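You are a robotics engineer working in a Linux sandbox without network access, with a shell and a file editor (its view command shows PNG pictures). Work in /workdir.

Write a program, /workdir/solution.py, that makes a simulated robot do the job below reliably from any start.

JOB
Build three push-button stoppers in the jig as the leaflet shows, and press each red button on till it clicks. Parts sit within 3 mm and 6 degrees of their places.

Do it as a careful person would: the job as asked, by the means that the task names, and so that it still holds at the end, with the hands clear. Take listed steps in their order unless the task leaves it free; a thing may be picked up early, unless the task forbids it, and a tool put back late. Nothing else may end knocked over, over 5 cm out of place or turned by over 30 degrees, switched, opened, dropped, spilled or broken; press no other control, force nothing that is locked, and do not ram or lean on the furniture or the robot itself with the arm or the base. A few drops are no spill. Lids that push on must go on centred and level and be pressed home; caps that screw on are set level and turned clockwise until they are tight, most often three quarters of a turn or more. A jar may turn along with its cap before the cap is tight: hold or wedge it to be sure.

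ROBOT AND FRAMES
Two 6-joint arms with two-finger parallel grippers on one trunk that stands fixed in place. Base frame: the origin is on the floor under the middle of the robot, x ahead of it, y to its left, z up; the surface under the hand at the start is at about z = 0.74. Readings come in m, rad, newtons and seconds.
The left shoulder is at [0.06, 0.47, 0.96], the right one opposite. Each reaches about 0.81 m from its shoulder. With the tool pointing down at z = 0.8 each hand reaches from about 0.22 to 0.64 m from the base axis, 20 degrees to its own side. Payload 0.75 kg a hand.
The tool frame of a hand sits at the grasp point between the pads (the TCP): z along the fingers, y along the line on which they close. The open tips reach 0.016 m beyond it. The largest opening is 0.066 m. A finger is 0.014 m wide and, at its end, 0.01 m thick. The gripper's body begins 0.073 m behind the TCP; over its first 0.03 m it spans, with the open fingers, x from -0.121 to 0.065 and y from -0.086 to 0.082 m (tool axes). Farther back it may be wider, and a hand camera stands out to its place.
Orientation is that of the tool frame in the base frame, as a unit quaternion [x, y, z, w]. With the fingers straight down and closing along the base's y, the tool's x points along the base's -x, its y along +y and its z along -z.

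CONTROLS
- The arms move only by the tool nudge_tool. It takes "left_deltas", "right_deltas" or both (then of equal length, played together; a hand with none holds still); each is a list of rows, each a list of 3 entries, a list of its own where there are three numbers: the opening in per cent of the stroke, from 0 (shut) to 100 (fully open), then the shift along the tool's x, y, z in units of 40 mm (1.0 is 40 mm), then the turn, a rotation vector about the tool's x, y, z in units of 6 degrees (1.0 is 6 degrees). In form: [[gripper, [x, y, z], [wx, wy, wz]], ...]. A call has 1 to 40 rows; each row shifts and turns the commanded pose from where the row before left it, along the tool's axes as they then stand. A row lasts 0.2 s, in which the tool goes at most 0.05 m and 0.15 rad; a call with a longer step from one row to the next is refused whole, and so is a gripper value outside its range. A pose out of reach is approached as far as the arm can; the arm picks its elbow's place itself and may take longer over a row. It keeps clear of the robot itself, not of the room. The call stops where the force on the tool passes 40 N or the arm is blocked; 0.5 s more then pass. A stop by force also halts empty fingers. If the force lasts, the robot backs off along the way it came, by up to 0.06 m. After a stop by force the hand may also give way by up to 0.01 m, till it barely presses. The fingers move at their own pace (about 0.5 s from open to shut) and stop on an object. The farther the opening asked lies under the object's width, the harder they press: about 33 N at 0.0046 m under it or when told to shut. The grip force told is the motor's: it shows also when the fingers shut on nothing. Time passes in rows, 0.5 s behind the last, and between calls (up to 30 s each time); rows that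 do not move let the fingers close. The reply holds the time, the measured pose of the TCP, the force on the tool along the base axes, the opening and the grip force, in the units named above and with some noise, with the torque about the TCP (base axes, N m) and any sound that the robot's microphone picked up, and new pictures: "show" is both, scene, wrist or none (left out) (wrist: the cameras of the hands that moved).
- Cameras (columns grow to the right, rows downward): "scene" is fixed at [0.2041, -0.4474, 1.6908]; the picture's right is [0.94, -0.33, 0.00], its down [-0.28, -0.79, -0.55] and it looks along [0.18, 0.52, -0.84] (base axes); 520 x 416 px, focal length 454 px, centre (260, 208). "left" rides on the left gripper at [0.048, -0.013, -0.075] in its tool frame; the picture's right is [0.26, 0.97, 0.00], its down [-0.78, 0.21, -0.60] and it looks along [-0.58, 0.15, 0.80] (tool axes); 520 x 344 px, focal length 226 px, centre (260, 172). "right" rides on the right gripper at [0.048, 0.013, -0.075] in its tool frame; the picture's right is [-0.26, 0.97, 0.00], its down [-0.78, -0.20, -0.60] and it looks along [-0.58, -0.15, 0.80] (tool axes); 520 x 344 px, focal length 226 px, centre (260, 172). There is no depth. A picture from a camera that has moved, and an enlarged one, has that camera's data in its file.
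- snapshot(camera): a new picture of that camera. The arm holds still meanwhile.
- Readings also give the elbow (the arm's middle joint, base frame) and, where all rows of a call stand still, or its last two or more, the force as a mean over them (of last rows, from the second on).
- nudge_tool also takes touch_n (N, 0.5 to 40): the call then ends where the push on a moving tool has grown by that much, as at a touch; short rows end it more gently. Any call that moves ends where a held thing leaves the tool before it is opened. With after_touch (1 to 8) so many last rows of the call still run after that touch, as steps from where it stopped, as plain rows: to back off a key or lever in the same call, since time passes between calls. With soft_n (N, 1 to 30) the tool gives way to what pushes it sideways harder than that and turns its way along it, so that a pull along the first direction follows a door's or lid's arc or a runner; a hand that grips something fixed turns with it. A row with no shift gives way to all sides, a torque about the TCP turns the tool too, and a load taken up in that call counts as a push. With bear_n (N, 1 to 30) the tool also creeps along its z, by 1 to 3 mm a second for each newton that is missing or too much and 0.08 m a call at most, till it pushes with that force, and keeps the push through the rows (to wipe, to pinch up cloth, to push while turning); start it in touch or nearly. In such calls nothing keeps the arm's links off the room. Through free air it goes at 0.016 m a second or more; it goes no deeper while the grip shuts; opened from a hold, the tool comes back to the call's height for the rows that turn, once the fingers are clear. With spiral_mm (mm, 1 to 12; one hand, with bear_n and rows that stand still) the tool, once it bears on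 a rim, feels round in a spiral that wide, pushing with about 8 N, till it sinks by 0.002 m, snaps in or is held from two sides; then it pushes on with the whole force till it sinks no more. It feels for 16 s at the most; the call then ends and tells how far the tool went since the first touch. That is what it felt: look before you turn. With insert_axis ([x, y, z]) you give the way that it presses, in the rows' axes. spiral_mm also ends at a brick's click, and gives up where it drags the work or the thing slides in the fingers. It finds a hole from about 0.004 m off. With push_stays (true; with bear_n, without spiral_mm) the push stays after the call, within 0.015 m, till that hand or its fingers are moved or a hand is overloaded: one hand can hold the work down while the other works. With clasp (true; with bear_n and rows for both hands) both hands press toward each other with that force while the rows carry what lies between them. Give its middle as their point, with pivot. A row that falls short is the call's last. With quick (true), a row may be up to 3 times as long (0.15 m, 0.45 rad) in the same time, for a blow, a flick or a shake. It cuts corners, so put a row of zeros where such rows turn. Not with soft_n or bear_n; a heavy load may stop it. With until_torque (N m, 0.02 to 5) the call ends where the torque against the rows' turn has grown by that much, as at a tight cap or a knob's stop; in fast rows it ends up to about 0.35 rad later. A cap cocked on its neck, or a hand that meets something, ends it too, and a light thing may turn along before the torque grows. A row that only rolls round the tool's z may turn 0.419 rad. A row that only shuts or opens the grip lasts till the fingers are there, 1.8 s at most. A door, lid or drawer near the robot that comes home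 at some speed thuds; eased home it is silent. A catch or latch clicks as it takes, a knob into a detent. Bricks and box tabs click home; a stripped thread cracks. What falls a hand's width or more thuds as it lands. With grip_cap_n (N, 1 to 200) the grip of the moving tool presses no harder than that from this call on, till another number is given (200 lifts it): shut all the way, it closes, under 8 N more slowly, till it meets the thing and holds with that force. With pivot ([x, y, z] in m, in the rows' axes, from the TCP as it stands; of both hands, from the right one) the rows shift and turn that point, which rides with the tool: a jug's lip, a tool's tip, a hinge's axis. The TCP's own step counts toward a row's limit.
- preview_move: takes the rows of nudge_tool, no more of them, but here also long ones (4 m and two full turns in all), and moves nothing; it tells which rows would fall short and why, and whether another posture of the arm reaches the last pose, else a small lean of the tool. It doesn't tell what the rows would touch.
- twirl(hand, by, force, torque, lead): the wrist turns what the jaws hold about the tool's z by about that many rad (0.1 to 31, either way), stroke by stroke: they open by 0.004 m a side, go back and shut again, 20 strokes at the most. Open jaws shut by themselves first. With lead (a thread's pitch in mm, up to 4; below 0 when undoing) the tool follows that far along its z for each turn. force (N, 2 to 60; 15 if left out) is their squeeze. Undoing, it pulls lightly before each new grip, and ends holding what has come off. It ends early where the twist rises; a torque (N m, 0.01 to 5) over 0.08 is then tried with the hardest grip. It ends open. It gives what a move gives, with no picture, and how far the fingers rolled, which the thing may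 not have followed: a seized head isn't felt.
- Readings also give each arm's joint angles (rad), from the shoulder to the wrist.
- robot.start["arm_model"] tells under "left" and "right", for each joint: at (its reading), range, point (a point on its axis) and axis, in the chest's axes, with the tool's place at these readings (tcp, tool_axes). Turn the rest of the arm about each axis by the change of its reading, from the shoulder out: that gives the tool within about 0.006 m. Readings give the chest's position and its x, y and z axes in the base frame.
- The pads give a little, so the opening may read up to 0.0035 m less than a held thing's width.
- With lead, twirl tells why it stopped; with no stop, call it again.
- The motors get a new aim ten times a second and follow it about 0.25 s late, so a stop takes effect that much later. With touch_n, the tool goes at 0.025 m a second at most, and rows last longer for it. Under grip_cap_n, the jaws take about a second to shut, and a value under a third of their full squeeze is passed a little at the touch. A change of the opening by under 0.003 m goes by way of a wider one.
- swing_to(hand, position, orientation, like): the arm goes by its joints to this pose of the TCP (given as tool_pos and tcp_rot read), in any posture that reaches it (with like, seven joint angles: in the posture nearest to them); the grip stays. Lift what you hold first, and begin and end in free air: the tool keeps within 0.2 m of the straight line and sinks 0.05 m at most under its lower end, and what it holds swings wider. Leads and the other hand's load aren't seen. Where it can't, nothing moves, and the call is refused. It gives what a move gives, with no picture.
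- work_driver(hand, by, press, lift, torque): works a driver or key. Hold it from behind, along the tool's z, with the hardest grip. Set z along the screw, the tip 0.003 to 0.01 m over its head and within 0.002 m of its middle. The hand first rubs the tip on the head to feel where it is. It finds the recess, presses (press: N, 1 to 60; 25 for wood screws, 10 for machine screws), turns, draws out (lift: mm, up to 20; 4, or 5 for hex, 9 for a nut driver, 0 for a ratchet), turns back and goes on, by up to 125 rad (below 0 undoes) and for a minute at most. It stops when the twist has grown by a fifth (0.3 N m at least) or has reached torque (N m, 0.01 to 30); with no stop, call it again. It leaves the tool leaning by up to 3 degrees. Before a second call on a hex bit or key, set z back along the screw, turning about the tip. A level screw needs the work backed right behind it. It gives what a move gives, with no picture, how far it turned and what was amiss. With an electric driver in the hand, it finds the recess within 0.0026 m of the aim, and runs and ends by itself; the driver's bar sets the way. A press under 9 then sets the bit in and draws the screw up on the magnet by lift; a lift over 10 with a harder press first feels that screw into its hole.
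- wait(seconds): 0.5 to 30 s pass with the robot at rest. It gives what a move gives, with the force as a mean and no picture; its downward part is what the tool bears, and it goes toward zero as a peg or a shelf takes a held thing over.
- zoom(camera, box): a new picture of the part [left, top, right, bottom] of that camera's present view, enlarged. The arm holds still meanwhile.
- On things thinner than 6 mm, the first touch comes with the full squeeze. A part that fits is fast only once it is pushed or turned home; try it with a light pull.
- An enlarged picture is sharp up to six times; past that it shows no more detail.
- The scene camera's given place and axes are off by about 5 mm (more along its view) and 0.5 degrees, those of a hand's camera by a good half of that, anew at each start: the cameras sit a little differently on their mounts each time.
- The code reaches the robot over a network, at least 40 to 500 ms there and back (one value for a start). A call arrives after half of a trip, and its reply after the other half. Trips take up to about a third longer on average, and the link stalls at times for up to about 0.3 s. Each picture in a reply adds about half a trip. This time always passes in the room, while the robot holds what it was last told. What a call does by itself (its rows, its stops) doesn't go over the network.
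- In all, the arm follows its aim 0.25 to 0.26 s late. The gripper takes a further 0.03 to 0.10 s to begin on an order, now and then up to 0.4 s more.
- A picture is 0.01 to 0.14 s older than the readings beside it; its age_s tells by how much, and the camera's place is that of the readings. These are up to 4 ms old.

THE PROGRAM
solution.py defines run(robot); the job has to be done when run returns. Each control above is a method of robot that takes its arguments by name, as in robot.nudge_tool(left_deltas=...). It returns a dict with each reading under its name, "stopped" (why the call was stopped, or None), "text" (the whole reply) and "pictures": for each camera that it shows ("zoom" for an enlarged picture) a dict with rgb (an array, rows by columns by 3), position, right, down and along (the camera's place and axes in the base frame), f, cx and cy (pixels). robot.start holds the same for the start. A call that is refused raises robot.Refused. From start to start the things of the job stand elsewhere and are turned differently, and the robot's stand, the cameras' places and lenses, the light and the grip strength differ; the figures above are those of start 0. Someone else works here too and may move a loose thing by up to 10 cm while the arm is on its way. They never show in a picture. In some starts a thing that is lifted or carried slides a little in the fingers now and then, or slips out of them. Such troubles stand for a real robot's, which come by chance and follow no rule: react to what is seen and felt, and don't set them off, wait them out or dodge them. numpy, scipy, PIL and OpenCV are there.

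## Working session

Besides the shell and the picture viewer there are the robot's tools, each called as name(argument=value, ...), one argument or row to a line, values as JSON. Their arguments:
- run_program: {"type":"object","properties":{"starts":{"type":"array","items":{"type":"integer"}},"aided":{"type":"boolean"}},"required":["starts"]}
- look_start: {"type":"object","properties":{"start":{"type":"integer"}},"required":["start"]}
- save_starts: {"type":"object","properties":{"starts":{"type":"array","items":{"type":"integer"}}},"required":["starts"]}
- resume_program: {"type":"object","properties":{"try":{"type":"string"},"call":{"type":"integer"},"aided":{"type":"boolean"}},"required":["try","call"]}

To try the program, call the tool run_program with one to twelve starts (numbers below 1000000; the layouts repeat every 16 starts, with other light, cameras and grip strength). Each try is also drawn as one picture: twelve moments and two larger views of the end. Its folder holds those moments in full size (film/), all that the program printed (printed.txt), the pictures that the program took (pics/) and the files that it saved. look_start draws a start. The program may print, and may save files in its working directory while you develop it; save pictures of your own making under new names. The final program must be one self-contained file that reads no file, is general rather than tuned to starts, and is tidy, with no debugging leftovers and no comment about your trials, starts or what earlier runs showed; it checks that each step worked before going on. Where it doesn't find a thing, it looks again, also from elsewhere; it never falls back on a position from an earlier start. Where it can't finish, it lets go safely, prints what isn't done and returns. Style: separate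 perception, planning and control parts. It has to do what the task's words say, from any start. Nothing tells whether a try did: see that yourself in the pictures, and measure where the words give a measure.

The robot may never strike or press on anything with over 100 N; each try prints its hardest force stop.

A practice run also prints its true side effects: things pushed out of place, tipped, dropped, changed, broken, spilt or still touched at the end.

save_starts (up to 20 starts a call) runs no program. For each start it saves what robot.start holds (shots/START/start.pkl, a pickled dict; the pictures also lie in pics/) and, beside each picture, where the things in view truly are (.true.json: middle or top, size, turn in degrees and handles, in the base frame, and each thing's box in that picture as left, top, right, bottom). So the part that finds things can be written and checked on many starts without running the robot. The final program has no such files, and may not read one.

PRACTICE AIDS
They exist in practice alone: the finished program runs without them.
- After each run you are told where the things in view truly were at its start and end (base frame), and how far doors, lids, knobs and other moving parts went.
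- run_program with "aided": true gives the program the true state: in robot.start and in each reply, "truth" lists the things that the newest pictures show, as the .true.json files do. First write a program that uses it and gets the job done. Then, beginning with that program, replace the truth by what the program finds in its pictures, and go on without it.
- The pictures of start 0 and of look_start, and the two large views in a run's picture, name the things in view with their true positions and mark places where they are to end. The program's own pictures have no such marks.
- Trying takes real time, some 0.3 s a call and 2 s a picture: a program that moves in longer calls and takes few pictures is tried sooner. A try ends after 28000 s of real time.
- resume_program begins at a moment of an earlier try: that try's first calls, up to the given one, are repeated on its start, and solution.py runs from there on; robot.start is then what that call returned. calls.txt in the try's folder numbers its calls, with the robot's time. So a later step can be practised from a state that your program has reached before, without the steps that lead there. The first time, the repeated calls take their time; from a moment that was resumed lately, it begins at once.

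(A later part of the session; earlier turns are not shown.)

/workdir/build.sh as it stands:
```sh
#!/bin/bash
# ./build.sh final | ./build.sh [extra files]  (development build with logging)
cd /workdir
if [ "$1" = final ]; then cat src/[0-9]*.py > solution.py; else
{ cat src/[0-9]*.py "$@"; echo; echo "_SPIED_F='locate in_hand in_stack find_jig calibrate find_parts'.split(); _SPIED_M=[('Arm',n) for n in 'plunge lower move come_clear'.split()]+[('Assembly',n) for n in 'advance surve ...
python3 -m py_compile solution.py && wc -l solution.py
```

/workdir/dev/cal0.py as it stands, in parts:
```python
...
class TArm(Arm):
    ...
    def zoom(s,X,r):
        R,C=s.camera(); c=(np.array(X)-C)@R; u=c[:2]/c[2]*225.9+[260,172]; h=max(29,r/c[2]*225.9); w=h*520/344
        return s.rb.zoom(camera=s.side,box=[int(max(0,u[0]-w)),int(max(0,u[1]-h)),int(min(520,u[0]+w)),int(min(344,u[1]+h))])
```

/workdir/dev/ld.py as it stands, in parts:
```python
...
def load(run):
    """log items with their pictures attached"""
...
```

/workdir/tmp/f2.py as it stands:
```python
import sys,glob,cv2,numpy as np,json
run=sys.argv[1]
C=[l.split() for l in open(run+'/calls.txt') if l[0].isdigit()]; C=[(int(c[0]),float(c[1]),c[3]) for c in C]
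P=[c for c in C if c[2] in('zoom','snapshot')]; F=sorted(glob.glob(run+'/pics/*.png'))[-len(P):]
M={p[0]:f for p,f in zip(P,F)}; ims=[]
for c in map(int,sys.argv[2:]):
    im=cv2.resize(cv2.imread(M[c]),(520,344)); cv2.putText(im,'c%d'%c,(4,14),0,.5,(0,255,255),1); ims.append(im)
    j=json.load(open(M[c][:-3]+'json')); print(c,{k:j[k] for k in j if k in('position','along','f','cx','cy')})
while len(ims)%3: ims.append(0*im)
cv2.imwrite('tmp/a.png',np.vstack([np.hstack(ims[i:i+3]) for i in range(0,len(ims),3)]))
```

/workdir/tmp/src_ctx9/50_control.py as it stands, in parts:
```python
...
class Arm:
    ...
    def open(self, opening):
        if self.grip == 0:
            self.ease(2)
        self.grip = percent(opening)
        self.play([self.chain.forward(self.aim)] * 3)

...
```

run_program(
  starts=[123,124,125,126,127,128,129,130,131,132],
)

```text
start 123: the program ran to its end; ended at 899 s after 464 calls; force stops 0; side effects: none; picture: runs/044_start123/film.png
truly, at the start (base frame, m): stopper valve middle [0.541, 0.138, 0.765], turned 98.0 degrees; valve seal middle [0.446, 0.271, 0.746], turned -103.0 degrees; stopper body middle [0.64, 0.105, 0.76], turned -45.0 degrees; button spring middle [0.375, -0.257, 0.751], turned 173.0 degrees; stopper valve middle [0.333, -0.041, 0.765], turned -99.0 degrees; valve seal middle [0.356, 0.216, 0.746], turned -44.0 degrees; stopper body middle [0.607, -0.315, 0.76], turned 146.0 degrees; button spring middle [0.362, -0.114, 0.751], turned -172.0 degrees; stopper valve middle [0.588, 0.221, 0.765], turned 26.0 degrees; valve seal middle [0.515, -0.033, 0.746], turned 36.0 degrees; stopper body middle [0.586, -0.123, 0.76], turned -34.0 degrees; button spring middle [0.418, -0.35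, 0.751], turned 169.0 degrees; push button middle [0.423, -0.258, 0.746], turned -37.0 degrees; push button middle [0.342, -0.207, 0.746], turned 122.0 degrees; push button middle [0.348, -0.365, 0.746], turned -105.0 degrees
truly, at the end (base frame, m): stopper body middle [0.44, -0.059, 0.781], turned -67.0 degrees; stopper body middle [0.44, -0.145, 0.781], turned 172.0 degrees; button spring middle [0.441, 0.026, 0.786], turned -154.0 degrees; stopper body middle [0.44, 0.025, 0.781], turned -19.0 degrees; push button middle [0.44, 0.026, 0.804], turned -48.0 degrees; push button middle [0.441, -0.145, 0.804], turned 120.0 degrees; push button middle [0.44, -0.059, 0.804], turned -78.0 degrees; ribbed pressure screw middle [0.375, 0.515, 0.753], turned -90.0 degrees; screw base middle [0.42, 0.64, 0.758], turned -90.0 degrees; silvered liner middle [0.59, 0.63, 0.829], turned 90.0 degrees; blue handled key middle [0.59, 0.495, 0.779], turned 0.0 degrees; parts block middle [0.352, 0.83, 0.746], turned -90.0 degrees
Setback: a body is not where it was.
All three stoppers are built and clicked.

start 124: the program ran to its end; ended at 825 s after 452 calls; force stops 0; side effects: none; picture: runs/044_start124/film.png
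truly, at the start (base frame, m): stopper valve middle [0.335, 0.158, 0.765], turned 62.0 degrees; valve seal middle [0.376, 0.361, 0.746], turned -42.0 degrees; stopper body middle [0.481, 0.254, 0.76], turned 124.0 degrees; button spring middle [0.544, -0.076, 0.751], turned 87.0 degrees; stopper valve middle [0.31, 0.062, 0.765], turned -63.0 degrees; valve seal middle [0.436, 0.139, 0.746], turned -19.0 degrees; stopper body middle [0.514, 0.04, 0.76], turned 107.0 degrees; button spring middle [0.286, -0.146, 0.751], turned -155.0 degrees; stopper valve middle [0.533, 0.132, 0.765], turned 4.0 degrees; valve seal middle [0.252, 0.338, 0.746], turned -148.0 degrees; stopper body middle [0.547, -0.254, 0.76], turned 1.0 degrees; button spring middle [0.397, -0.327, 0.751], turned -68.0 degrees; push button middle [0.583, -0.414, 0.746], turned -132.0 degrees; push button middle [0.521, -0.129, 0.746], turned 18.0 degrees; push button middle [0.449, -0.24, 0.746], turned -135.0 degrees
truly, at the end (base frame, m): stopper body middle [0.39, 0.025, 0.781], turned 98.0 degrees; button spring middle [0.39, 0.024, 0.786], turned 102.0 degrees; valve seal middle [0.389, -0.059, 0.764], turned -35.0 degrees; stopper body middle [0.389, -0.059, 0.781], turned 92.0 degrees; stopper valve middle [0.39, -0.059, 0.779], turned -17.0 degrees; stopper body middle [0.391, -0.145, 0.781], turned 21.0 degrees; push button middle [0.39, -0.059, 0.804], turned -93.0 degrees; push button middle [0.391, 0.025, 0.804], turned 38.0 degrees; push button middle [0.391, -0.145, 0.804], turned -150.0 degrees; screw base middle [0.37, 0.64, 0.758], turned -90.0 degrees; silvered liner middle [0.54, 0.63, 0.829], turned 90.0 degrees; blue handled key middle [0.54, 0.495, 0.779], turned 0.0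 degrees
All three stoppers are built and clicked.

start 125: the program ran to its end; ended at 867 s after 466 calls; force stops 0; side effects: none; picture: runs/044_start125/film.png
truly, at the start (base frame, m): stopper valve middle [0.421, 0.362, 0.765], turned -53.0 degrees; valve seal middle [0.402, 0.286, 0.746], turned 0.0 degrees; stopper body middle [0.51, 0.058, 0.76], turned -33.0 degrees; button spring middle [0.459, -0.168, 0.751], turned -173.0 degrees; stopper valve middle [0.351, 0.196, 0.765], turned 163.0 degrees; valve seal middle [0.293, 0.107, 0.746], turned 140.0 degrees; stopper body middle [0.336, -0.286, 0.76], turned 59.0 degrees; button spring middle [0.509, -0.185, 0.751], turned 51.0 degrees; stopper valve middle [0.279, 0.191, 0.765], turned -84.0 degrees; valve seal middle [0.483, -0.035, 0.746], turned -83.0 degrees; stopper body middle [0.297, -0.124, 0.76], turned 51.0 degrees; button spring middle [0.475, -0.305, 0.751], turned -43.0 degrees; push button middle [0.291, 0.028, 0.746], turned 119.0 degrees; push button middle [0.422, -0.258, 0.746], turned 6.0 degrees; push button middle [0.597, -0.32, 0.746], turned 2.0 degrees
truly, at the end (base frame, m): stopper valve middle [0.39, -0.06, 0.779], turned -123.0 degrees; stopper body middle [0.39, 0.025, 0.781], turned -44.0 degrees; stopper body middle [0.391, -0.145, 0.781], turned 68.0 degrees; stopper body middle [0.39, -0.06, 0.781], turned 63.0 degrees; push button middle [0.391, 0.025, 0.804], turned 113.0 degrees; push button middle [0.391, -0.145, 0.804], turned 21.0 degrees; push button middle [0.39, -0.06, 0.804], turned 37.0 degrees; ribbed pressure screw middle [0.325, 0.515, 0.753], turned -90.0 degrees; screw base middle [0.37, 0.64, 0.758], turned -90.0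 degrees; blue handled key middle [0.54, 0.495, 0.779], turned 0.0 degrees; silvered liner middle [0.54, 0.63, 0.829], turned 90.0 degrees; parts block middle [0.302, 0.83, 0.746], turned -90.0 degrees
Setback: a valve is not where it was.
All three stoppers are built and clicked.

start 126: the program ran to its end; ended at 871 s after 445 calls; force stops 0; side effects: none; picture: runs/044_start126/film.png
truly, at the start (base frame, m): stopper valve middle [0.274, 0.46, 0.765], turned 149.0 degrees; valve seal middle [0.54, 0.277, 0.746], turned 22.0 degrees; stopper body middle [0.314, 0.252, 0.76], turned -138.0 degrees; button spring middle [0.504, -0.087, 0.751], turned 104.0 degrees; stopper valve middle [0.314, 0.548, 0.765], turned 151.0 degrees; valve seal middle [0.493, 0.589, 0.746], turned -128.0 degrees; stopper body middle [0.478, 0.389, 0.76], turned -81.0 degrees; button spring middle [0.298, -0.147, 0.751], turned 60.0 degrees; stopper valve middle [0.541, 0.194, 0.765], turned -137.0 degrees; valve seal middle [0.44, 0.479, 0.746], turned -115.0 degrees; stopper body middle [0.633, 0.341, 0.76], turned 168.0 degrees; button spring middle [0.359, -0.107, 0.751], turned 1.0 degrees; push button middle [0.324, -0.046, 0.746], turned -29.0 degrees; push button middle [0.53, 0.032, 0.746], turned 64.0 degrees; push button middle [0.265, 0.118, 0.746], turned 158.0 degrees; ribbed pressure screw middle [0.325, 0.715, 0.753], turned -90.0 degrees
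truly, at the end (base frame, m): stopper valve middle [0.39, 0.055, 0.779], turned 97.0 degrees; valve seal middle [0.39, 0.14, 0.764], turned 0.0 degrees; stopper body middle [0.39, 0.14, 0.781], turned -142.0 degrees; button spring middle [0.39, 0.054, 0.786], turned 119.0 degrees; valve seal middle [0.39, 0.055, 0.764], turned 157.0 degrees; stopper body middle [0.391, 0.056, 0.781], turned -121.0 degrees; valve seal middle [0.39, 0.226, 0.764], turned -152.0 degrees; stopper body middle [0.39, 0.226, 0.781], turned 145.0 degrees; push button middle [0.391, 0.14, 0.804], turned -11.0 degrees; push button middle [0.39, 0.055, 0.804], turned 56.0 degrees; push button middle [0.39, 0.225, 0.804], turned 166.0 degrees; ribbed pressure screw middle [0.325, 0.715, 0.753], turned -90.0 degrees; blue handled key middle [0.54, 0.695, 0.779], turned 0.0 degrees; screw base middle [0.37, 0.84, 0.758], turned -90.0 degrees; silvered liner middle [0.54, 0.83, 0.829], turned 90.0 degrees
All three stoppers are built and clicked.

start 127: the program ran to its end; ended at 851 s after 446 calls; force stops 0; side effects: none; picture: runs/044_start127/film.png
truly, at the start (base frame, m): stopper valve middle [0.507, 0.115, 0.765], turned -61.0 degrees; valve seal middle [0.282, 0.025, 0.746], turned -173.0 degrees; stopper body middle [0.297, -0.109, 0.76], turned 114.0 degrees; button spring middle [0.587, 0.049, 0.751], turned -22.0 degrees; stopper valve middle [0.327, 0.249, 0.765], turned -175.0 degrees; valve seal middle [0.359, 0.174, 0.746], turned 47.0 degrees; stopper body middle [0.362, -0.288, 0.76], turned -168.0 degrees; button spring middle [0.475, -0.214, 0.751], turned 159.0 degrees; stopper valve middle [0.474, 0.19, 0.765], turned -3.0 degrees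; valve seal middle [0.589, 0.271, 0.746], turned 5.0 degrees; stopper body middle [0.513, -0.05, 0.76], turned -129.0 degrees; button spring middle [0.436, -0.359, 0.751], turned -98.0 degrees; push button middle [0.602, -0.158, 0.746], turned 99.0 degrees; push button middle [0.473, -0.432, 0.746], turned -33.0 degrees; push button middle [0.301, -0.203, 0.746], turned -6.0 degrees; blue handled key middle [0.54, 0.495, 0.779], turned 0.0 degrees
truly, at the end (base frame, m): stopper valve middle [0.39, -0.144, 0.779], turned -70.0 degrees; stopper body middle [0.39, -0.144, 0.781], turned 117.0 degrees; button spring middle [0.39, 0.026, 0.786], turned -38.0 degrees; stopper body middle [0.39, -0.061, 0.781], turned -147.0 degrees; stopper valve middle [0.391, -0.06, 0.779], turned -25.0 degrees; valve seal middle [0.39, -0.06, 0.764], turned -34.0 degrees; stopper body middle [0.391, 0.025, 0.781], turned -116.0 degrees; push button middle [0.391, 0.026, 0.804], turned 125.0 degrees; push button middle [0.391, -0.06, 0.804], turned 13.0 degrees; push button middle [0.39, -0.144, 0.804], turned -10.0 degrees; ribbed pressure screw middle [0.325, 0.515, 0.753], turned -90.0 degrees; screw base middle [0.37, 0.64, 0.758], turned -90.0 degrees; silvered liner middle [0.54, 0.63, 0.829], turned 90.0 degrees; blue handled key middle [0.54, 0.495, 0.779], turned 0.0 degrees; parts block middle [0.302, 0.83, 0.746], turned -90.0 degrees
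All three stoppers are built and clicked.

start 128: the program ran to its end; ended at 925 s after 460 calls; force stops 0; side effects: none; picture: runs/044_start128/film.png
truly, at the start (base frame, m): stopper valve middle [0.337, 0.426, 0.765], turned 36.0 degrees; valve seal middle [0.517, 0.176, 0.746], turned -111.0 degrees; stopper body middle [0.41, 0.278, 0.76], turned 9.0 degrees; button spring middle [0.396, -0.154, 0.751], turned -143.0 degrees; stopper valve middle [0.608, 0.211, 0.765], turned -72.0 degrees; valve seal middle [0.664, 0.324, 0.746], turned 94.0 degrees; stopper body middle [0.345, -0.078, 0.76], turned -3.0 degrees; button spring middle [0.558, -0.066, 0.751], turned 16.0 degrees; stopper valve middle [0.603, 0.054, 0.765], turned 33.0 degrees; valve seal middle [0.494, 0.297, 0.746], turned -173.0 degrees; stopper body middle [0.623, -0.222, 0.76], turned 177.0 degrees; button spring middle [0.394, -0.239, 0.751], turned -16.0 degrees; push button middle [0.351, -0.161, 0.746], turned -99.0 degrees; push button middle [0.461, -0.225, 0.746], turned 172.0 degrees; push button middle [0.474, -0.301, 0.746], turned -73.0 degrees
truly, at the end (base frame, m): stopper body middle [0.44, 0.125, 0.781], turned -4.0 degrees; stopper body middle [0.44, 0.039, 0.781], turned 10.0 degrees; button spring middle [0.44, 0.125, 0.786], turned 20.0 degrees; stopper body middle [0.439, -0.045, 0.781], turned -158.0 degrees; push button middle [0.44, 0.125, 0.804], turned -118.0 degrees; push button middle [0.44, 0.039, 0.804], turned -167.0 degrees; push button middle [0.44, -0.045, 0.804], turned -47.0 degrees; ribbed pressure screw middle [0.375, 0.615, 0.753], turned -90.0 degrees; screw base middle [0.42, 0.74, 0.758], turned -90.0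 degrees; blue handled key middle [0.59, 0.595, 0.779], turned 0.0 degrees; silvered liner middle [0.59, 0.73, 0.829], turned 90.0 degrees
Setback: there is no button in the fingers.
All three stoppers are built and clicked.

start 129: the program ran to its end; ended at 999 s after 471 calls; force stops 0; side effects: none; picture: runs/044_start129/film.png
truly, at the start (base frame, m): stopper valve middle [0.479, 0.326, 0.765], turned 140.0 degrees; valve seal middle [0.503, 0.127, 0.746], turned 171.0 degrees; stopper body middle [0.311, 0.159, 0.76], turned -26.0 degrees; button spring middle [0.465, -0.046, 0.751], turned -4.0 degrees; stopper valve middle [0.499, 0.039, 0.765], turned -38.0 degrees; valve seal middle [0.421, 0.18, 0.746], turned -168.0 degrees; stopper body middle [0.499, -0.131, 0.76], turned 119.0 degrees; button spring middle [0.281, -0.117, 0.751], turned -113.0 degrees; stopper valve middle [0.574, 0.069, 0.765], turned 108.0 degrees; valve seal middle [0.331, 0.31, 0.746], turned -132.0 degrees; stopper body middle [0.528, -0.381, 0.76], turned -159.0 degrees; button spring middle [0.271, -0.347, 0.751], turned -24.0 degrees; push button middle [0.452, -0.289, 0.746], turned -94.0 degrees; push button middle [0.4, -0.426, 0.746], turned 117.0 degrees; push button middle [0.335, -0.307, 0.746], turned -124.0 degrees; blue handled key middle [0.54, 0.495, 0.779], turned 0.0 degrees
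truly, at the end (base frame, m): stopper valve middle [0.39, 0.025, 0.779], turned 105.0 degrees; stopper body middle [0.39, 0.025, 0.781], turned -28.0 degrees; stopper body middle [0.391, -0.144, 0.781], turned 126.0 degrees; stopper body middle [0.39, -0.06, 0.781], turned -118.0 degrees; push button middle [0.39, 0.025, 0.804], turned -63.0 degrees; push button middle [0.391, -0.06, 0.804], turned 161.0 degrees; push button middle [0.391, -0.144, 0.804], turned -110.0 degrees; ribbed pressure screw middle [0.325, 0.515, 0.753], turned -90.0 degrees; screw base middle [0.37, 0.64, 0.758], turned -90.0 degrees; silvered liner middle [0.54, 0.63, 0.829], turned 90.0 degrees; blue handled key middle [0.54, 0.495, 0.779], turned 0.0 degrees; parts block middle [0.302, 0.83, 0.746], turned -90.0 degrees
Setback: a valve is not where it was.
All three stoppers are built and clicked.

start 130: the program ran to its end; ended at 856 s after 439 calls; force stops 0; side effects: none; picture: runs/044_start130/film.png
truly, at the start (base frame, m): stopper valve middle [0.524, 0.384, 0.765], turned 162.0 degrees; valve seal middle [0.27, 0.181, 0.746], turned 91.0 degrees; stopper body middle [0.462, 0.1, 0.76], turned -16.0 degrees; button spring middle [0.362, -0.147, 0.751], turned 171.0 degrees; stopper valve middle [0.433, 0.347, 0.765], turned 12.0 degrees; valve seal middle [0.344, 0.503, 0.746], turned -147.0 degrees; stopper body middle [0.482, 0.007, 0.76], turned -139.0 degrees; button spring middle [0.471, -0.223, 0.751], turned -115.0 degrees; stopper valve middle [0.532, 0.224, 0.765], turned 70.0 degrees; valve seal middle [0.433, 0.267, 0.746], turned -107.0 degrees; stopper body middle [0.467, -0.129, 0.76], turned -145.0 degrees; button spring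 middle [0.377, -0.198, 0.751], turned 103.0 degrees; push button middle [0.298, -0.2, 0.746], turned 42.0 degrees; push button middle [0.243, 0.072, 0.746], turned 39.0 degrees; push button middle [0.248, -0.301, 0.746], turned 79.0 degrees
truly, at the end (base frame, m): stopper valve middle [0.34, 0.09, 0.779], turned 116.0 degrees; stopper body middle [0.34, 0.175, 0.781], turned -20.0 degrees; stopper valve middle [0.341, 0.175, 0.779], turned -17.0 degrees; stopper body middle [0.34, 0.091, 0.781], turned -145.0 degrees; button spring middle [0.339, 0.09, 0.786], turned -82.0 degrees; stopper valve middle [0.34, 0.005, 0.779], turned 41.0 degrees; stopper body middle [0.34, 0.004, 0.781], turned -125.0 degrees; push button middle [0.34, 0.09, 0.804], turned 12.0 degrees; push button middle [0.341, 0.175, 0.804], turned -3.0 degrees; push button middle [0.34, 0.005, 0.804], turned 83.0 degrees; ribbed pressure screw middle [0.275, 0.665, 0.753], turned -90.0 degrees; blue handled key middle [0.49, 0.645, 0.779], turned 0.0 degrees; screw base middle [0.32, 0.79, 0.758], turned -90.0 degrees; silvered liner middle [0.49, 0.78, 0.829], turned 90.0 degrees
All three stoppers are built and clicked.

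start 131: the program ran to its end; ended at 836 s after 427 calls; force stops 0; side effects: none; picture: runs/044_start131/film.png
truly, at the start (base frame, m): stopper valve middle [0.268, 0.215, 0.765], turned 121.0 degrees; valve seal middle [0.327, 0.319, 0.746], turned 58.0 degrees; stopper body middle [0.5, 0.028, 0.76], turned 75.0 degrees; button spring middle [0.294, -0.187, 0.751], turned 165.0 degrees; stopper valve middle [0.613, 0.359, 0.765], turned 157.0 degrees; valve seal middle [0.491, 0.178, 0.746], turned 65.0 degrees; stopper body middle [0.442, -0.154, 0.76], turned -104.0 degrees; button spring middle [0.444, -0.236, 0.751], turned 160.0 degrees; stopper valve middle [0.335, 0.477, 0.765], turned 36.0 degrees; valve seal middle [0.413, 0.248, 0.746], turned 101.0 degrees; stopper body middle [0.316, 0.123, 0.76], turned 111.0 degrees; button spring middle [0.261, -0.078, 0.751], turned 163.0 degrees; push button middle [0.569, -0.127, 0.746], turned -152.0 degrees; push button middle [0.299, 0.039, 0.746], turned 120.0 degrees; push button middle [0.367, -0.242, 0.746], turned 77.0 degrees
truly, at the end (base frame, m): stopper body middle [0.39, 0.04, 0.781], turned 66.0 degrees; stopper valve middle [0.39, -0.046, 0.779], turned 112.0 degrees; stopper body middle [0.39, -0.045, 0.781], turned -83.0 degrees; button spring middle [0.39, 0.039, 0.786], turned -174.0 degrees; stopper body middle [0.39, 0.125, 0.781], turned 87.0 degrees; push button middle [0.391, 0.04, 0.804], turned -129.0 degrees; push button middle [0.39, 0.125, 0.804], turned 121.0 degrees; push button middle [0.39, -0.046, 0.804], turned 92.0 degrees; ribbed pressure screw middle [0.325, 0.615, 0.753], turned -90.0 degrees; blue handled key middle [0.54, 0.595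, 0.779], turned 0.0 degrees; screw base middle [0.37, 0.74, 0.758], turned -90.0 degrees; silvered liner middle [0.54, 0.73, 0.829], turned 90.0 degrees
All three stoppers are built and clicked.

start 132: the program ran to its end; ended at 1172 s after 574 calls; force stops 0; side effects: none; picture: runs/044_start132/film.png
truly, at the start (base frame, m): stopper valve middle [0.468, 0.397, 0.765], turned 146.0 degrees; valve seal middle [0.345, 0.375, 0.746], turned 78.0 degrees; stopper body middle [0.567, 0.15, 0.76], turned 161.0 degrees; button spring middle [0.341, -0.124, 0.751], turned 4.0 degrees; stopper valve middle [0.33, 0.459, 0.765], turned 148.0 degrees; valve seal middle [0.466, 0.481, 0.746], turned -170.0 degrees; stopper body middle [0.296, 0.251, 0.76], turned -79.0 degrees; button spring middle [0.498, 0.104, 0.751], turned 30.0 degrees; stopper valve middle [0.296, 0.043, 0.765], turned 53.0 degrees; valve seal middle [0.306, 0.118, 0.746], turned 24.0 degrees; stopper body middle [0.524, -0.082, 0.76], turned 151.0 degrees; button spring middle [0.296, -0.101, 0.751], turned -128.0 degrees; push button middle [0.543, 0.033, 0.746], turned 128.0 degrees; push button middle [0.482, 0.21, 0.746], turned -53.0 degrees; push button middle [0.406, -0.08, 0.746], turned 5.0 degrees
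truly, at the end (base frame, m): stopper body middle [0.39, 0.225, 0.781], turned 157.0 degrees; stopper valve middle [0.391, 0.14, 0.779], turned 107.0 degrees; stopper body middle [0.391, 0.14, 0.781], turned -80.0 degrees; button spring middle [0.39, 0.14, 0.786], turned 27.0 degrees; stopper body middle [0.39, 0.055, 0.781], turned 180.0 degrees; push button middle [0.391, 0.14, 0.804], turned 125.0 degrees; push button middle [0.391, 0.224, 0.804], turned -58.0 degrees; push button middle [0.39, 0.055, 0.804], turned 18.0 degrees; ribbed pressure screw middle [0.325, 0.715, 0.753], turned -90.0 degrees; blue handled key middle [0.54, 0.695, 0.779], turned 0.0 degrees; screw base middle [0.37, 0.84, 0.758], turned -90.0 degrees; silvered liner middle [0.54, 0.83, 0.829], turned 90.0 degrees
Setback: there is no body in the fingers.
Not done: a button is in its nest, but was not found to be home.
```

```bash
cd /workdir; awk '$1>=440{printf "%s:%s:%s ",$1,$2,substr($4,1,4)}' runs/044_start132/calls.txt; echo; head -3 runs/044_start132/calls.txt; cat runs/044_start132/printed.txt; cat dev/unlogged.py; cat dev/shim.py | head -60
```

```text
440:952.6:nudg 441:954.5:nudg 442:956.7:nudg 443:957.0:zoom 444:959.5:nudg 445:961.5:nudg 446:962.5:swin 447:962.9:zoom 448:964.3:nudg 449:966.2:nudg 450:966.5:zoom 451:968.0:nudg 452:969.4:nudg 453:970.8:nudg 454:978.7:nudg 455:984.5:nudg 456:985.5:swin 457:985.8:zoom 458:987.7:nudg 459:989.1:nudg 460:990.9:nudg 461:993.2:nudg 462:993.5:zoom 463:996.0:nudg 464:998.4:nudg 465:999.4:swin 466:999.8:zoom 467:1001.2:nudg 468:1003.1:nudg 469:1003.4:zoom 470:1005.3:nudg 471:1006.3:swin 472:1006.6:zoom 473:1008.1:nudg 474:1010.1:nudg 475:1010.4:zoom 476:1012.1:nudg 477:1013.3:nudg 478:1015.4:nudg 479:1016.6:nudg 480:1018.2:nudg 481:1019.3:swin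 482:1019.6:zoom 483:1022.2:nudg 484:1023.6:nudg 485:1025.3:nudg 486:1026.9:nudg 487:1028.6:nudg 488:1030.2:nudg 489:1032.1:nudg 490:1033.4:nudg 491:1035.8:nudg 492:1037.9:nudg 493:1038.9:swin 494:1040.3:nudg 495:1041.4:swin 496:1041.7:zoom 497:1043.5:nudg 498:1044.8:nudg 499:1046.6:nudg 500:1048.8:nudg 501:1049.1:zoom 502:1050.8:nudg 503:1052.0:nudg 504:1054.5:nudg 505:1055.8:nudg 506:1057.8:nudg 507:1058.8:swin 508:1060.3:nudg 509:1061.3:swin 510:1061.7:zoom 511:1064.3:nudg 512:1065.7:nudg 513:1067.4:nudg 514:1069.0:nudg 515:1070.7:nudg 516:1072.3:nudg 517:1074.1:nudg 518:1075.4:nudg 519:1078.0:nudg 520:1080.7:nudg 521:1081.7:swin 522:1083.2:nudg 523:1084.2:swin 524:1084.5:zoom 525:1086.2:nudg 526:1087.5:nudg 527:1089.4:nudg 528:1091.7:nudg 529:1092.0:zoom 530:1093.7:nudg 531:1095.0:nudg 532:1097.0:nudg 533:1098.5:nudg 534:1100.5:nudg 535:1101.6:swin 536:1103.0:nudg 537:1104.0:swin 538:1104.3:zoom 539:1106.9:nudg 540:1108.4:nudg 541:1110.0:nudg 542:1111.7:nudg 543:1113.3:nudg 544:1115.0:nudg 545:1116.8:nudg 546:1118.0:nudg 547:1120.5:nudg 548:1122.3:nudg 549:1123.3:swin 550:1124.8:nudg 551:1125.8:swin 552:1126.2:zoom 553:1133.2:nudg 554:1138.7:nudg 555:1139.7:swin 556:1140.0:zoom 557:1141.9:nudg 558:1143.2:nudg 559:1145.0:nudg 560:1147.2:nudg 561:1147.6:zoom 562:1150.0:nudg 563:1152.7:nudg 564:1153.7:swin 565:1154.0:zoom 566:1155.6:nudg 567:1157.4:nudg 568:1157.7:zoom 569:1159.2:nudg 570:1161.3:nudg 571:1162.5:nudg 572:1164.1:nudg 573:1165.2:swin 574:1171.6:nudg 
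1 0.9 s swing_to
2 4.2 s nudge_tool
3 5.2 s swing_to
Setback: there is no body in the fingers.
Not done: a button is in its nest, but was not found to be home.
"""rebuild shots and a calibration from the pictures of a run without a log"""
exec(open('dev/lib.py').read())
def unlogged(run,n):
    st=pickle.load(open('shots/%d/start.pkl'%n,'rb')); told={s:Calibration.as_told(st,s) for s in SIDES}
    C=[l.split() for l in open(run+'/calls.txt') if l[0].isdigit()]; P=[(int(c[0]),c[3]) for c in C if c[3] in('zoom','snapshot')]
    F=dict(zip([p[0] for p in P],sorted(glob.glob(run+'/pics/*.png'))[-len(P):]))
    def shot(c,side,opening=.066):
        p=json.load(open(F[c][:-3]+'json')); p['rgb']=cv2.imread(F[c])[...,::-1].copy()
        eye=Pose(np.array(p['position']),Rotation.from_matrix(np.array([p[k] for k in("right","down","along")]).T).as_matrix())
        return Shot(p,told[side].chain.inverse(eye@told[side].mount.inverse()),opening)
    return told,P,F,shot


# ------------------------------ development shim ------------------------------
import pickle as _pk, time as _tm, traceback as _tb
np.set_printoptions(precision=1, suppress=True, linewidth=200)
_EV = []
class _Log:
    def __init__(s, robot):
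        s.r=robot; s.start=robot.start; s.Refused=robot.Refused; s.items=[('start',{},s.strip(robot.start))]
    def strip(s,r):
        d={k:v for k,v in r.items() if k!='pictures'}
        d['pictures']={c:{k:v for k,v in p.items() if k!='rgb'} for c,p in (r.get('pictures') or {}).items()}
        return d
    def __getattr__(s,n):
        def f(**kw):
            r=getattr(s.r,n)(**kw); s.items.append((n,kw,s.strip(r)))
            for p in (r.get('pictures') or {}).values(): p['call']=len(s.items)-1
            return r
        return f
def _plain(x):
    if isinstance(x,Pose): return ('Pose',x.place,x.axes)
    if isinstance(x,Kind): return ('Kind',x.name)
    if isinstance(x,Shot): return ('Shot',x.picture.get('call'),x.q,x.opening)
    if isinstance(x,View): return ('View',_plain(x.shot),x._cal.chain.side,x._cal.values)
    if isinstance(x,Calibration): return ('Cal',x.chain.side,x.values)
    if isinstance(x,Arm): return ('Arm',x.side,x.q,x.aim,x.calibration.values)
    if isinstance(x,Assembly): return None
    if isinstance(x,Handling): return ['H',_plain(x.way),_plain(x.held)]
    if isinstance(x,Planner) or callable(x): return None
    if hasattr(x,'__dataclass_fields__'): return (type(x).__name__,{k:_plain(getattr(x,k)) for k in x.__dataclass_fields__})
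    if isinstance(x,(list,tuple)): return [_plain(v) for v in x]
    return x
_vi=View.__init__
def _vinit(s,shot,cal): s._cal=cal; _vi(s,shot,cal)
View.__init__=_vinit
def _spy(f,name):
    def g(*a,**k):
        e=dict(name=name,call=len(_RB.items),args=_plain(a),kw={x:_plain(v) for x,v in k.items()}); _EV.append(e)
        try: r=f(*a,**k); e['out']=_plain(r); return r
        except Exception as x: e['err']=repr(x); raise
        finally: e['end']=len(_RB.items)
    return g
for _n in _SPIED_F:
    if _n in globals(): globals()[_n]=_spy(globals()[_n],_n)
for _c,_n in _SPIED_M:
    if hasattr(globals()[_c],_n): setattr(globals()[_c],_n,_spy(getattr(globals()[_c],_n),_n))
_run=run
def run(robot):
    global _RB
    _RB=_Log(robot); t=_tm.time()
    try: (globals().get('main') or _run)(_RB)
    except Exception: print(_tb.format_exc()[-900:])
    finally:
        _pk.dump(_RB.items,open('log.pkl','wb')); _pk.dump(_EV,open('events.pkl','wb')); print('calls',len(_RB.items),'real',round(_tm.time()-t),'cpu',round(_tm.process_time()))
```

View /workdir/runs/044_start132/film.png

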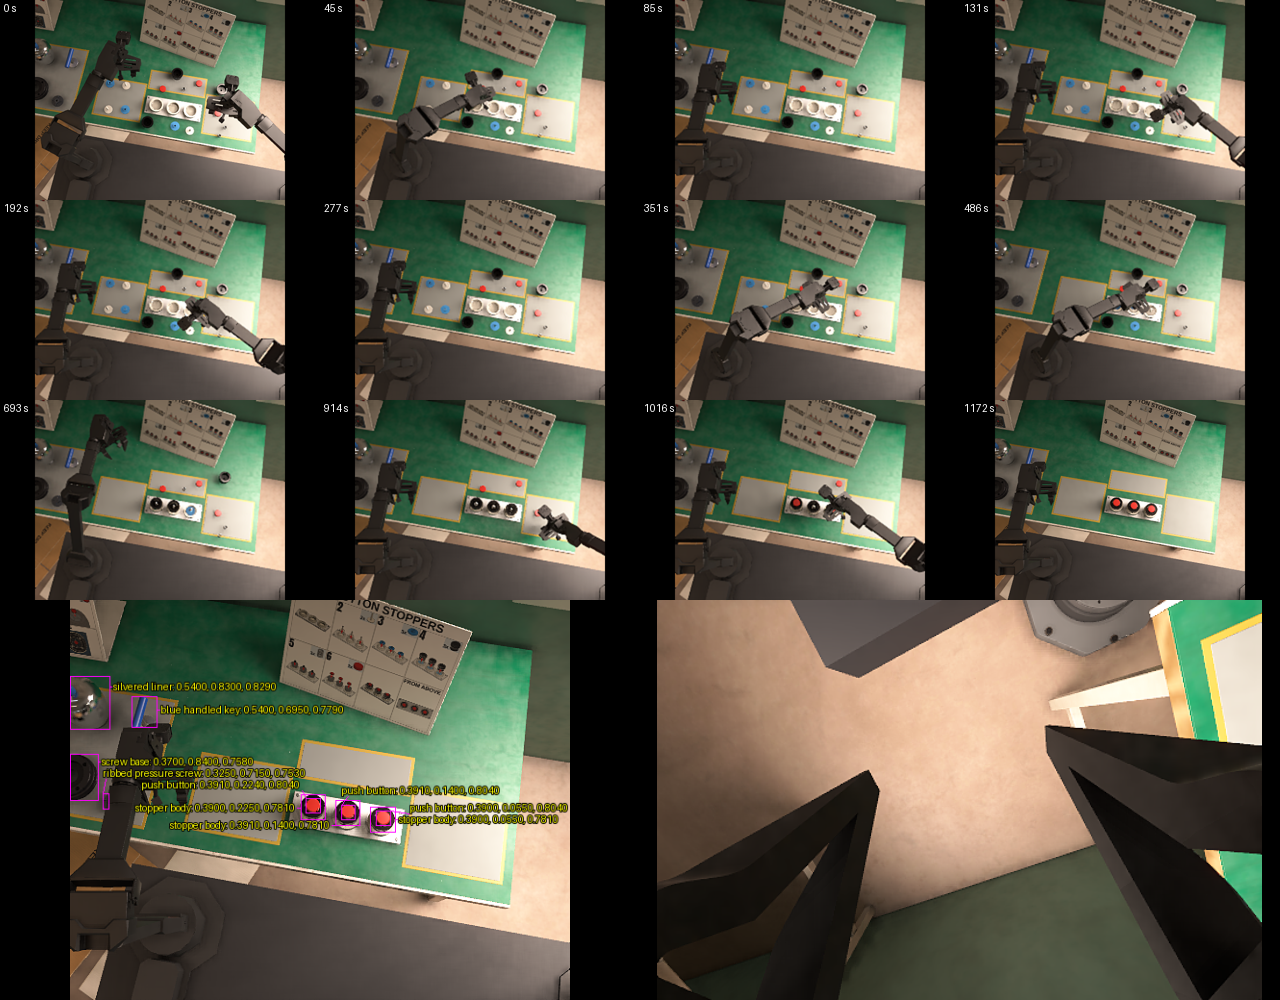

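```bash
cd /workdir && python3 - <<'E'
import glob,pickle,collections
C=collections.Counter(); K={}
for run in sorted(glob.glob('runs/0[23]*_start*')):
    try: L=pickle.load(open(run+'/log.pkl','rb'))
    except Exception: continue
    for n,kw,r in L:
        K.setdefault(n,set()).update(r.keys())
        if r.get('heard') or 'snap' in r.get('text','').replace('snapshot',''): C[n,str(r.get('heard'))[:90]]+=1
for k,v in C.most_common(): print(v,k)
print(K['zoom'],K['snapshot'],K['swing_to']-K['nudge_tool'],K['nudge_tool']-K['swing_to'])
print([r['text'] for n,kw,r in L if n=='zoom'][-1])
print([r['text'] for n,kw,r in L if r.get('heard')][-1])
E
python3 tmp/f2.py runs/044_start132 466 469 472 475 482 496 >/dev/null
```

```text
166 ('nudge_tool', 'snap')
1 ('nudge_tool', 'thud, thud')
{'1.72 times; it has an f, cx and cy of its own', '1.87 times; it has an f, cx and cy of its own', '3.15 times; it has an f, cx and cy of its own', '3.36 times; it has an f, cx and cy of its own', '2.89 times; it has an f, cx and cy of its own', '2.81 times; it has an f, cx and cy of its own', '2.15 times; it has an f, cx and cy of its own', '2.18 times; it has an f, cx and cy of its own', '2.25 times; it has an f, cx and cy of its own', '2.65 times; it has an f, cx and cy of its own', '1.66 times; it has an f, cx and cy of its own', '3.42 times; it has an f, cx and cy of its own', '2.54 times; it has an f, cx and cy of its own', '2.49 times; it has an f, cx and cy of its own', '2.09 times; it has an f, cx and cy of its own', '2.71 times; it has an f, cx and cy of its own', '2.53 times; it has an f, cx and cy of its own', '3.37 times; it has an f, cx and cy of its own', '2.91 times; it has an f, cx and cy of its own', '3.01 times; it has an f, cx and cy of its own', '1.70 times; it has an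 f, cx and cy of its own', '3.34 times; it has an f, cx and cy of its own', '1.85 times; it has an f, cx and cy of its own', '2.12 times; it has an f, cx and cy of its own', '2.28 times; it has an f, cx and cy of its own', '1.69 times; it has an f, cx and cy of its own', '2.43 times; it has an f, cx and cy of its own', '2.94 times; it has an f, cx and cy of its own', '2.78 times; it has an f, cx and cy of its own', '2.04 times; it has an f, cx and cy of its own', '3.33 times; it has an f, cx and cy of its own', '3.47 times; it has an f, cx and cy of its own', '2.36 times; it has an f, cx and cy of its own', '1.83 times; it has an f, cx and cy of its own', '2.59 times; it has an f, cx and cy of its own', '2.87 times; it has an f, cx and cy of its own', '3.31 times; it has an f, cx and cy of its own', '2.13 times; it has an f, cx and cy of its own', '2.14 times; it has an f, cx and cy of its own', '2.46 times; it has an f, cx and cy of its own', '2.06 times; it has an f, cx and cy of its own', '1.84 times; it has an f, cx and cy of its own', '2.22 times; it has an f, cx and cy of its own', '3.19 times; it has an f, cx and cy of its own', '2.03 times; it has an f, cx and cy of its own', '2.72 times; it has an f, cx and cy of its own', '2.17 times; it has an f, cx and cy of its own', '1.93 times; it has an f, cx and cy of its own', '3.23 times; it has an f, cx and cy of its own', '2.64 times; it has an f, cx and cy of its own', '3.40 times; it has an f, cx and cy of its own', '1.86 times; it has an f, cx and cy of its own', '2.56 times; it has an f, cx and cy of its own', '2.92 times; it has an f, cx and cy of its own', '1.73 times; it has an f, cx and cy of its own', '1.80 times; it has an f, cx and cy of its own', '2.52 times; it has an f, cx and cy of its own', '2.23 times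; it has an f, cx and cy of its own', 'pictures', '1.68 times; it has an f, cx and cy of its own', '3.44 times; it has an f, cx and cy of its own', '2.44 times; it has an f, cx and cy of its own', '2.27 times; it has an f, cx and cy of its own', '1.97 times; it has an f, cx and cy of its own', '1.82 times; it has an f, cx and cy of its own', '2.34 times; it has an f, cx and cy of its own', '1.81 times; it has an f, cx and cy of its own', '2.37 times; it has an f, cx and cy of its own', '2.57 times; it has an f, cx and cy of its own', '2.67 times; it has an f, cx and cy of its own', '2.84 times; it has an f, cx and cy of its own', '2.68 times; it has an f, cx and cy of its own', '3.22 times; it has an f, cx and cy of its own', '3.25 times; it has an f, cx and cy of its own', '2.69 times; it has an f, cx and cy of its own', 'text', '2.21 times; it has an f, cx and cy of its own', '1.77 times; it has an f, cx and cy of its own', '1.67 times; it has an f, cx and cy of its own', '1.90 times; it has an f, cx and cy of its own', '2.35 times; it has an f, cx and cy of its own', '2.26 times; it has an f, cx and cy of its own', '2.33 times; it has an f, cx and cy of its own', '3.41 times; it has an f, cx and cy of its own', '2.77 times; it has an f, cx and cy of its own', '1.92 times; it has an f, cx and cy of its own', '2.41 times; it has an f, cx and cy of its own', '2.01 times; it has an f, cx and cy of its own', '2.32 times; it has an f, cx and cy of its own', '2.45 times; it has an f, cx and cy of its own', '3.16 times; it has an f, cx and cy of its own', '3.21 times; it has an f, cx and cy of its own', '3.51 times; it has an f, cx and cy of its own', '3.13 times; it has an f, cx and cy of its own', '3.02 times; it has an f, cx and cy of its own', '1.79 times; it has an f, cx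 and cy of its own', '1.74 times; it has an f, cx and cy of its own', '2.50 times; it has an f, cx and cy of its own', '1.99 times; it has an f, cx and cy of its own', '2.19 times; it has an f, cx and cy of its own', '2.39 times; it has an f, cx and cy of its own', '2.74 times; it has an f, cx and cy of its own', '2.55 times; it has an f, cx and cy of its own', '3.28 times; it has an f, cx and cy of its own', '2.73 times; it has an f, cx and cy of its own', '1.95 times; it has an f, cx and cy of its own', '3.04 times; it has an f, cx and cy of its own', '1.96 times; it has an f, cx and cy of its own', '2.63 times; it has an f, cx and cy of its own', '2.05 times; it has an f, cx and cy of its own', '2.61 times; it has an f, cx and cy of its own', '1.91 times; it has an f, cx and cy of its own', '3.17 times; it has an f, cx and cy of its own', '3.06 times; it has an f, cx and cy of its own', '1.88 times; it has an f, cx and cy of its own', '2.48 times; it has an f, cx and cy of its own', '2.30 times; it has an f, cx and cy of its own', '2.86 times; it has an f, cx and cy of its own', '2.02 times; it has an f, cx and cy of its own', '3.29 times; it has an f, cx and cy of its own', '1.89 times; it has an f, cx and cy of its own', '2.24 times; it has an f, cx and cy of its own', '2.42 times; it has an f, cx and cy of its own', '3.08 times; it has an f, cx and cy of its own', '3.27 times; it has an f, cx and cy of its own', '2.31 times; it has an f, cx and cy of its own', '2.07 times; it has an f, cx and cy of its own', '1.78 times; it has an f, cx and cy of its own', '3.07 times; it has an f, cx and cy of its own', '2.29 times; it has an f, cx and cy of its own', '3.10 times; it has an f, cx and cy of its own', '1.94 times; it has an f, cx and cy of its own', '2.75 times; it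 has an f, cx and cy of its own', '1.76 times; it has an f, cx and cy of its own', '1.75 times; it has an f, cx and cy of its own', '2.40 times; it has an f, cx and cy of its own', '2.80 times; it has an f, cx and cy of its own', '2.08 times; it has an f, cx and cy of its own', '2.99 times; it has an f, cx and cy of its own', '2.60 times; it has an f, cx and cy of its own', '2.20 times; it has an f, cx and cy of its own', '3.11 times; it has an f, cx and cy of its own', 'stopped', '2.82 times; it has an f, cx and cy of its own', '2.83 times; it has an f, cx and cy of its own', '2.16 times; it has an f, cx and cy of its own', '2.10 times; it has an f, cx and cy of its own', '2.00 times; it has an f, cx and cy of its own', '2.11 times; it has an f, cx and cy of its own', '1.98 times; it has an f, cx and cy of its own', '2.97 times; it has an f, cx and cy of its own', 'truth', '3.38 times; it has an f, cx and cy of its own', '2.51 times; it has an f, cx and cy of its own'} {'stopped', 'taken', 'text', 'truth', 'pictures'} set() {'heard', 'stopped in row 1 (right hand)', "left joints allow a turn about the tool's z of", 'left_mean force', 'right_mean force', 'left hand out of reach, approached as far as the arm can', 'right hand out of reach, approached as far as the arm can', 'stopped in row 38 (right hand)', "right joints allow a turn about the tool's z of", 'stopped in row 7 (left hand)'}
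2.46 times; it has an f, cx and cy of its own
clock: 804.6
left_tool_pos: [0.2886, 0.5125, 0.9906]
left_tcp_rot: [-0.099, 0.977, -0.007, -0.188]
left_force: [1.3, -0.3, 0.2]
left_torque: [-0.01, -0.01, 0.01]
left_grip_width: 0.0219
left_gripper_force: 0.1
left_joint angles: [-0.173, -0.131, 0.0, 2.002, -0.012, 1.649, 0.03]
left_elbow: [0.0803, 0.473, 1.2687]
right_tool_pos: [0.3896, -0.0736, 0.8155]
right_tcp_rot: [-0.465, 0.88, 0.014, 0.091]
right_force: [-4.4, -3.5, 7.7]
right_torque: [-0.03, 0.04, -0.09]
right_grip_width: 0.0321
right_gripper_force: 25.7
right_joint angles: [0.895, 0.627, 0.0, 1.494, -0.063, 0.845, -0.038]
right_elbow: [0.2027, -0.295, 1.1695]
right joints allow a turn about the tool's z of: [2.967, -2.967]
chest position: [0.0001, 0.0, 0.9598]
chest axes: [[1.0, 0.0, 0.0001], [0.0, 1.0, 0.0], [-0.0001, 0.0, 1.0]]
heard: snap
```

View /workdir/tmp/a.png

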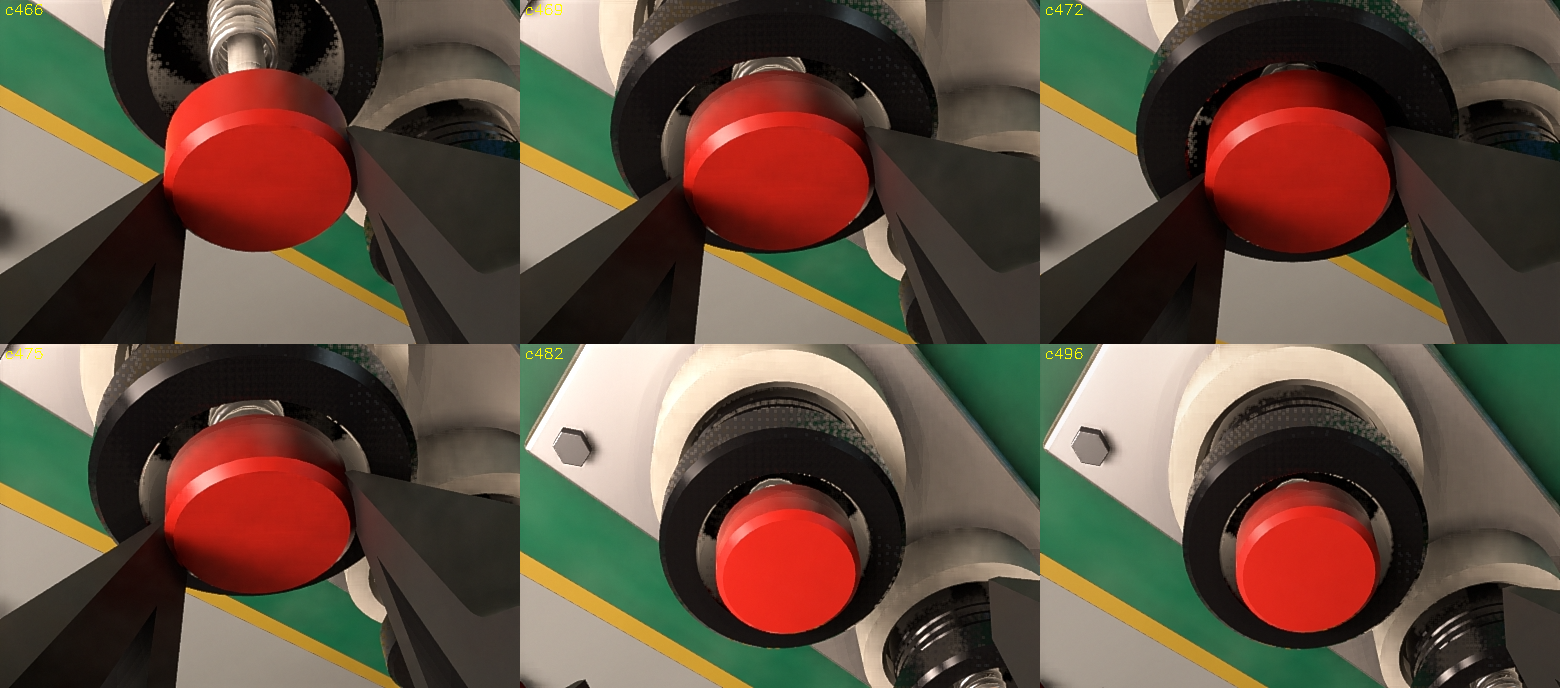

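```bash
cd /workdir && cat > solution.py <<'E'
def run(robot):
    s = robot.start
    print('START', s.get('heard'), '|', s['text'][-200:])
    r = robot.zoom(camera='right', box=[100, 50, 400, 250]); print('ZOOM', r.get('heard'), '|', r['text'][-200:])
    r = robot.wait(seconds=0.5); print('WAIT', r.get('heard'), r['right_tool_pos'])
E
```

```text
(no output)
```

resume_program(
  try="044_start132",
  call=468,
)

```text
start 132: the program ran to its end; ended at 999 s after 2 calls; force stops 0; side effects: stop button3 is still touched; picture: runs/045_start132/film.png
truly, at the start (base frame, m): stopper valve middle [0.468, 0.397, 0.765], turned 146.0 degrees; valve seal middle [0.345, 0.375, 0.746], turned 78.0 degrees; stopper body middle [0.567, 0.15, 0.76], turned 161.0 degrees; button spring middle [0.341, -0.124, 0.751], turned 4.0 degrees; stopper valve middle [0.33, 0.459, 0.765], turned 148.0 degrees; valve seal middle [0.466, 0.481, 0.746], turned -170.0 degrees; stopper body middle [0.296, 0.251, 0.76], turned -79.0 degrees; button spring middle [0.498, 0.104, 0.751], turned 30.0 degrees; stopper valve middle [0.296, 0.043, 0.765], turned 53.0 degrees; valve seal middle [0.306, 0.118, 0.746], turned 24.0 degrees; stopper body middle [0.524, -0.082, 0.76], turned 151.0 degrees; button spring middle [0.296, -0.101, 0.751], turned -128.0 degrees; push button middle [0.543, 0.033, 0.746], turned 128.0 degrees; push button middle [0.482, 0.21, 0.746], turned -53.0 degrees; push button middle [0.406, -0.08, 0.746], turned 5.0 degrees
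truly, at the end (base frame, m): stopper valve middle [0.39, 0.225, 0.779], turned 122.0 degrees; valve seal middle [0.39, 0.14, 0.764], turned 50.0 degrees; stopper body middle [0.39, 0.225, 0.781], turned 156.0 degrees; button spring middle [0.391, 0.056, 0.786], turned 14.0 degrees; stopper valve middle [0.389, 0.141, 0.779], turned 105.0 degrees; valve seal middle [0.39, 0.225, 0.764], turned 152.0 degrees; stopper body middle [0.39, 0.141, 0.781], turned -81.0 degrees; button spring middle [0.39, 0.14, 0.786], turned 26.0 degrees; stopper body middle [0.39, 0.056, 0.781], turned 172.0 degrees; push button middle [0.543, 0.033, 0.746], turned 128.0 degrees; push button middle [0.39, 0.225, 0.804], turned -58.0 degrees; push button middle [0.391, 0.056, 0.804], turned 14.0 degrees; ribbed pressure screw middle [0.325, 0.715, 0.753], turned -90.0 degrees; blue handled key middle [0.54, 0.695, 0.779], turned 0.0 degrees; leaflet middle [0.778, 0.153, 0.873], turned -101.0 degrees; screw base middle [0.37, 0.84, 0.758], turned -90.0 degrees
START snap | 1.0754]
right joints allow a turn about the tool's z of: [2.967, -2.967]
chest position: [-0.0, -0.0001, 0.96]
chest axes: [[1.0, 0.0, 0.0002], [0.0, 1.0, 0.0001], [-0.0002, -0.0001, 1.0]]
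heard: snap
ZOOM None | 1.72 times; it has an f, cx and cy of its own
WAIT None [0.3956, 0.0541, 0.8178]
```

```bash
cd /workdir && cat > solution.py <<'E'
import time
def run(robot):
    def say(tag, r): print(tag, r.get('clock'), 'heard:', r.get('heard'), 'width:', r.get('right_grip_width'), r.get('stopped')); return r
    r = say('lift', robot.nudge_tool(right_deltas=[[0, [0, 0, -0.25], [0, 0, 0]]] * 14))
    say('swing', robot.swing_to(hand='right', position=[0.3, -0.6, 1.15], orientation=[0, 1, 0, 0]))
    say('open', robot.nudge_tool(right_deltas=[[100, [0, 0.05, 0], [0, 0, 0]]]))
    time.sleep(1.5)
    r = say('zoom', robot.zoom(camera='right', box=[100, 50, 400, 250])); print(repr(r['text'][-120:]))
    say('wait', robot.wait(seconds=0.5))
    say('nudge', robot.nudge_tool(right_deltas=[[100, [0, 0, 0], [0, 0, 0]]]))
E
```

```text
(no output)
```

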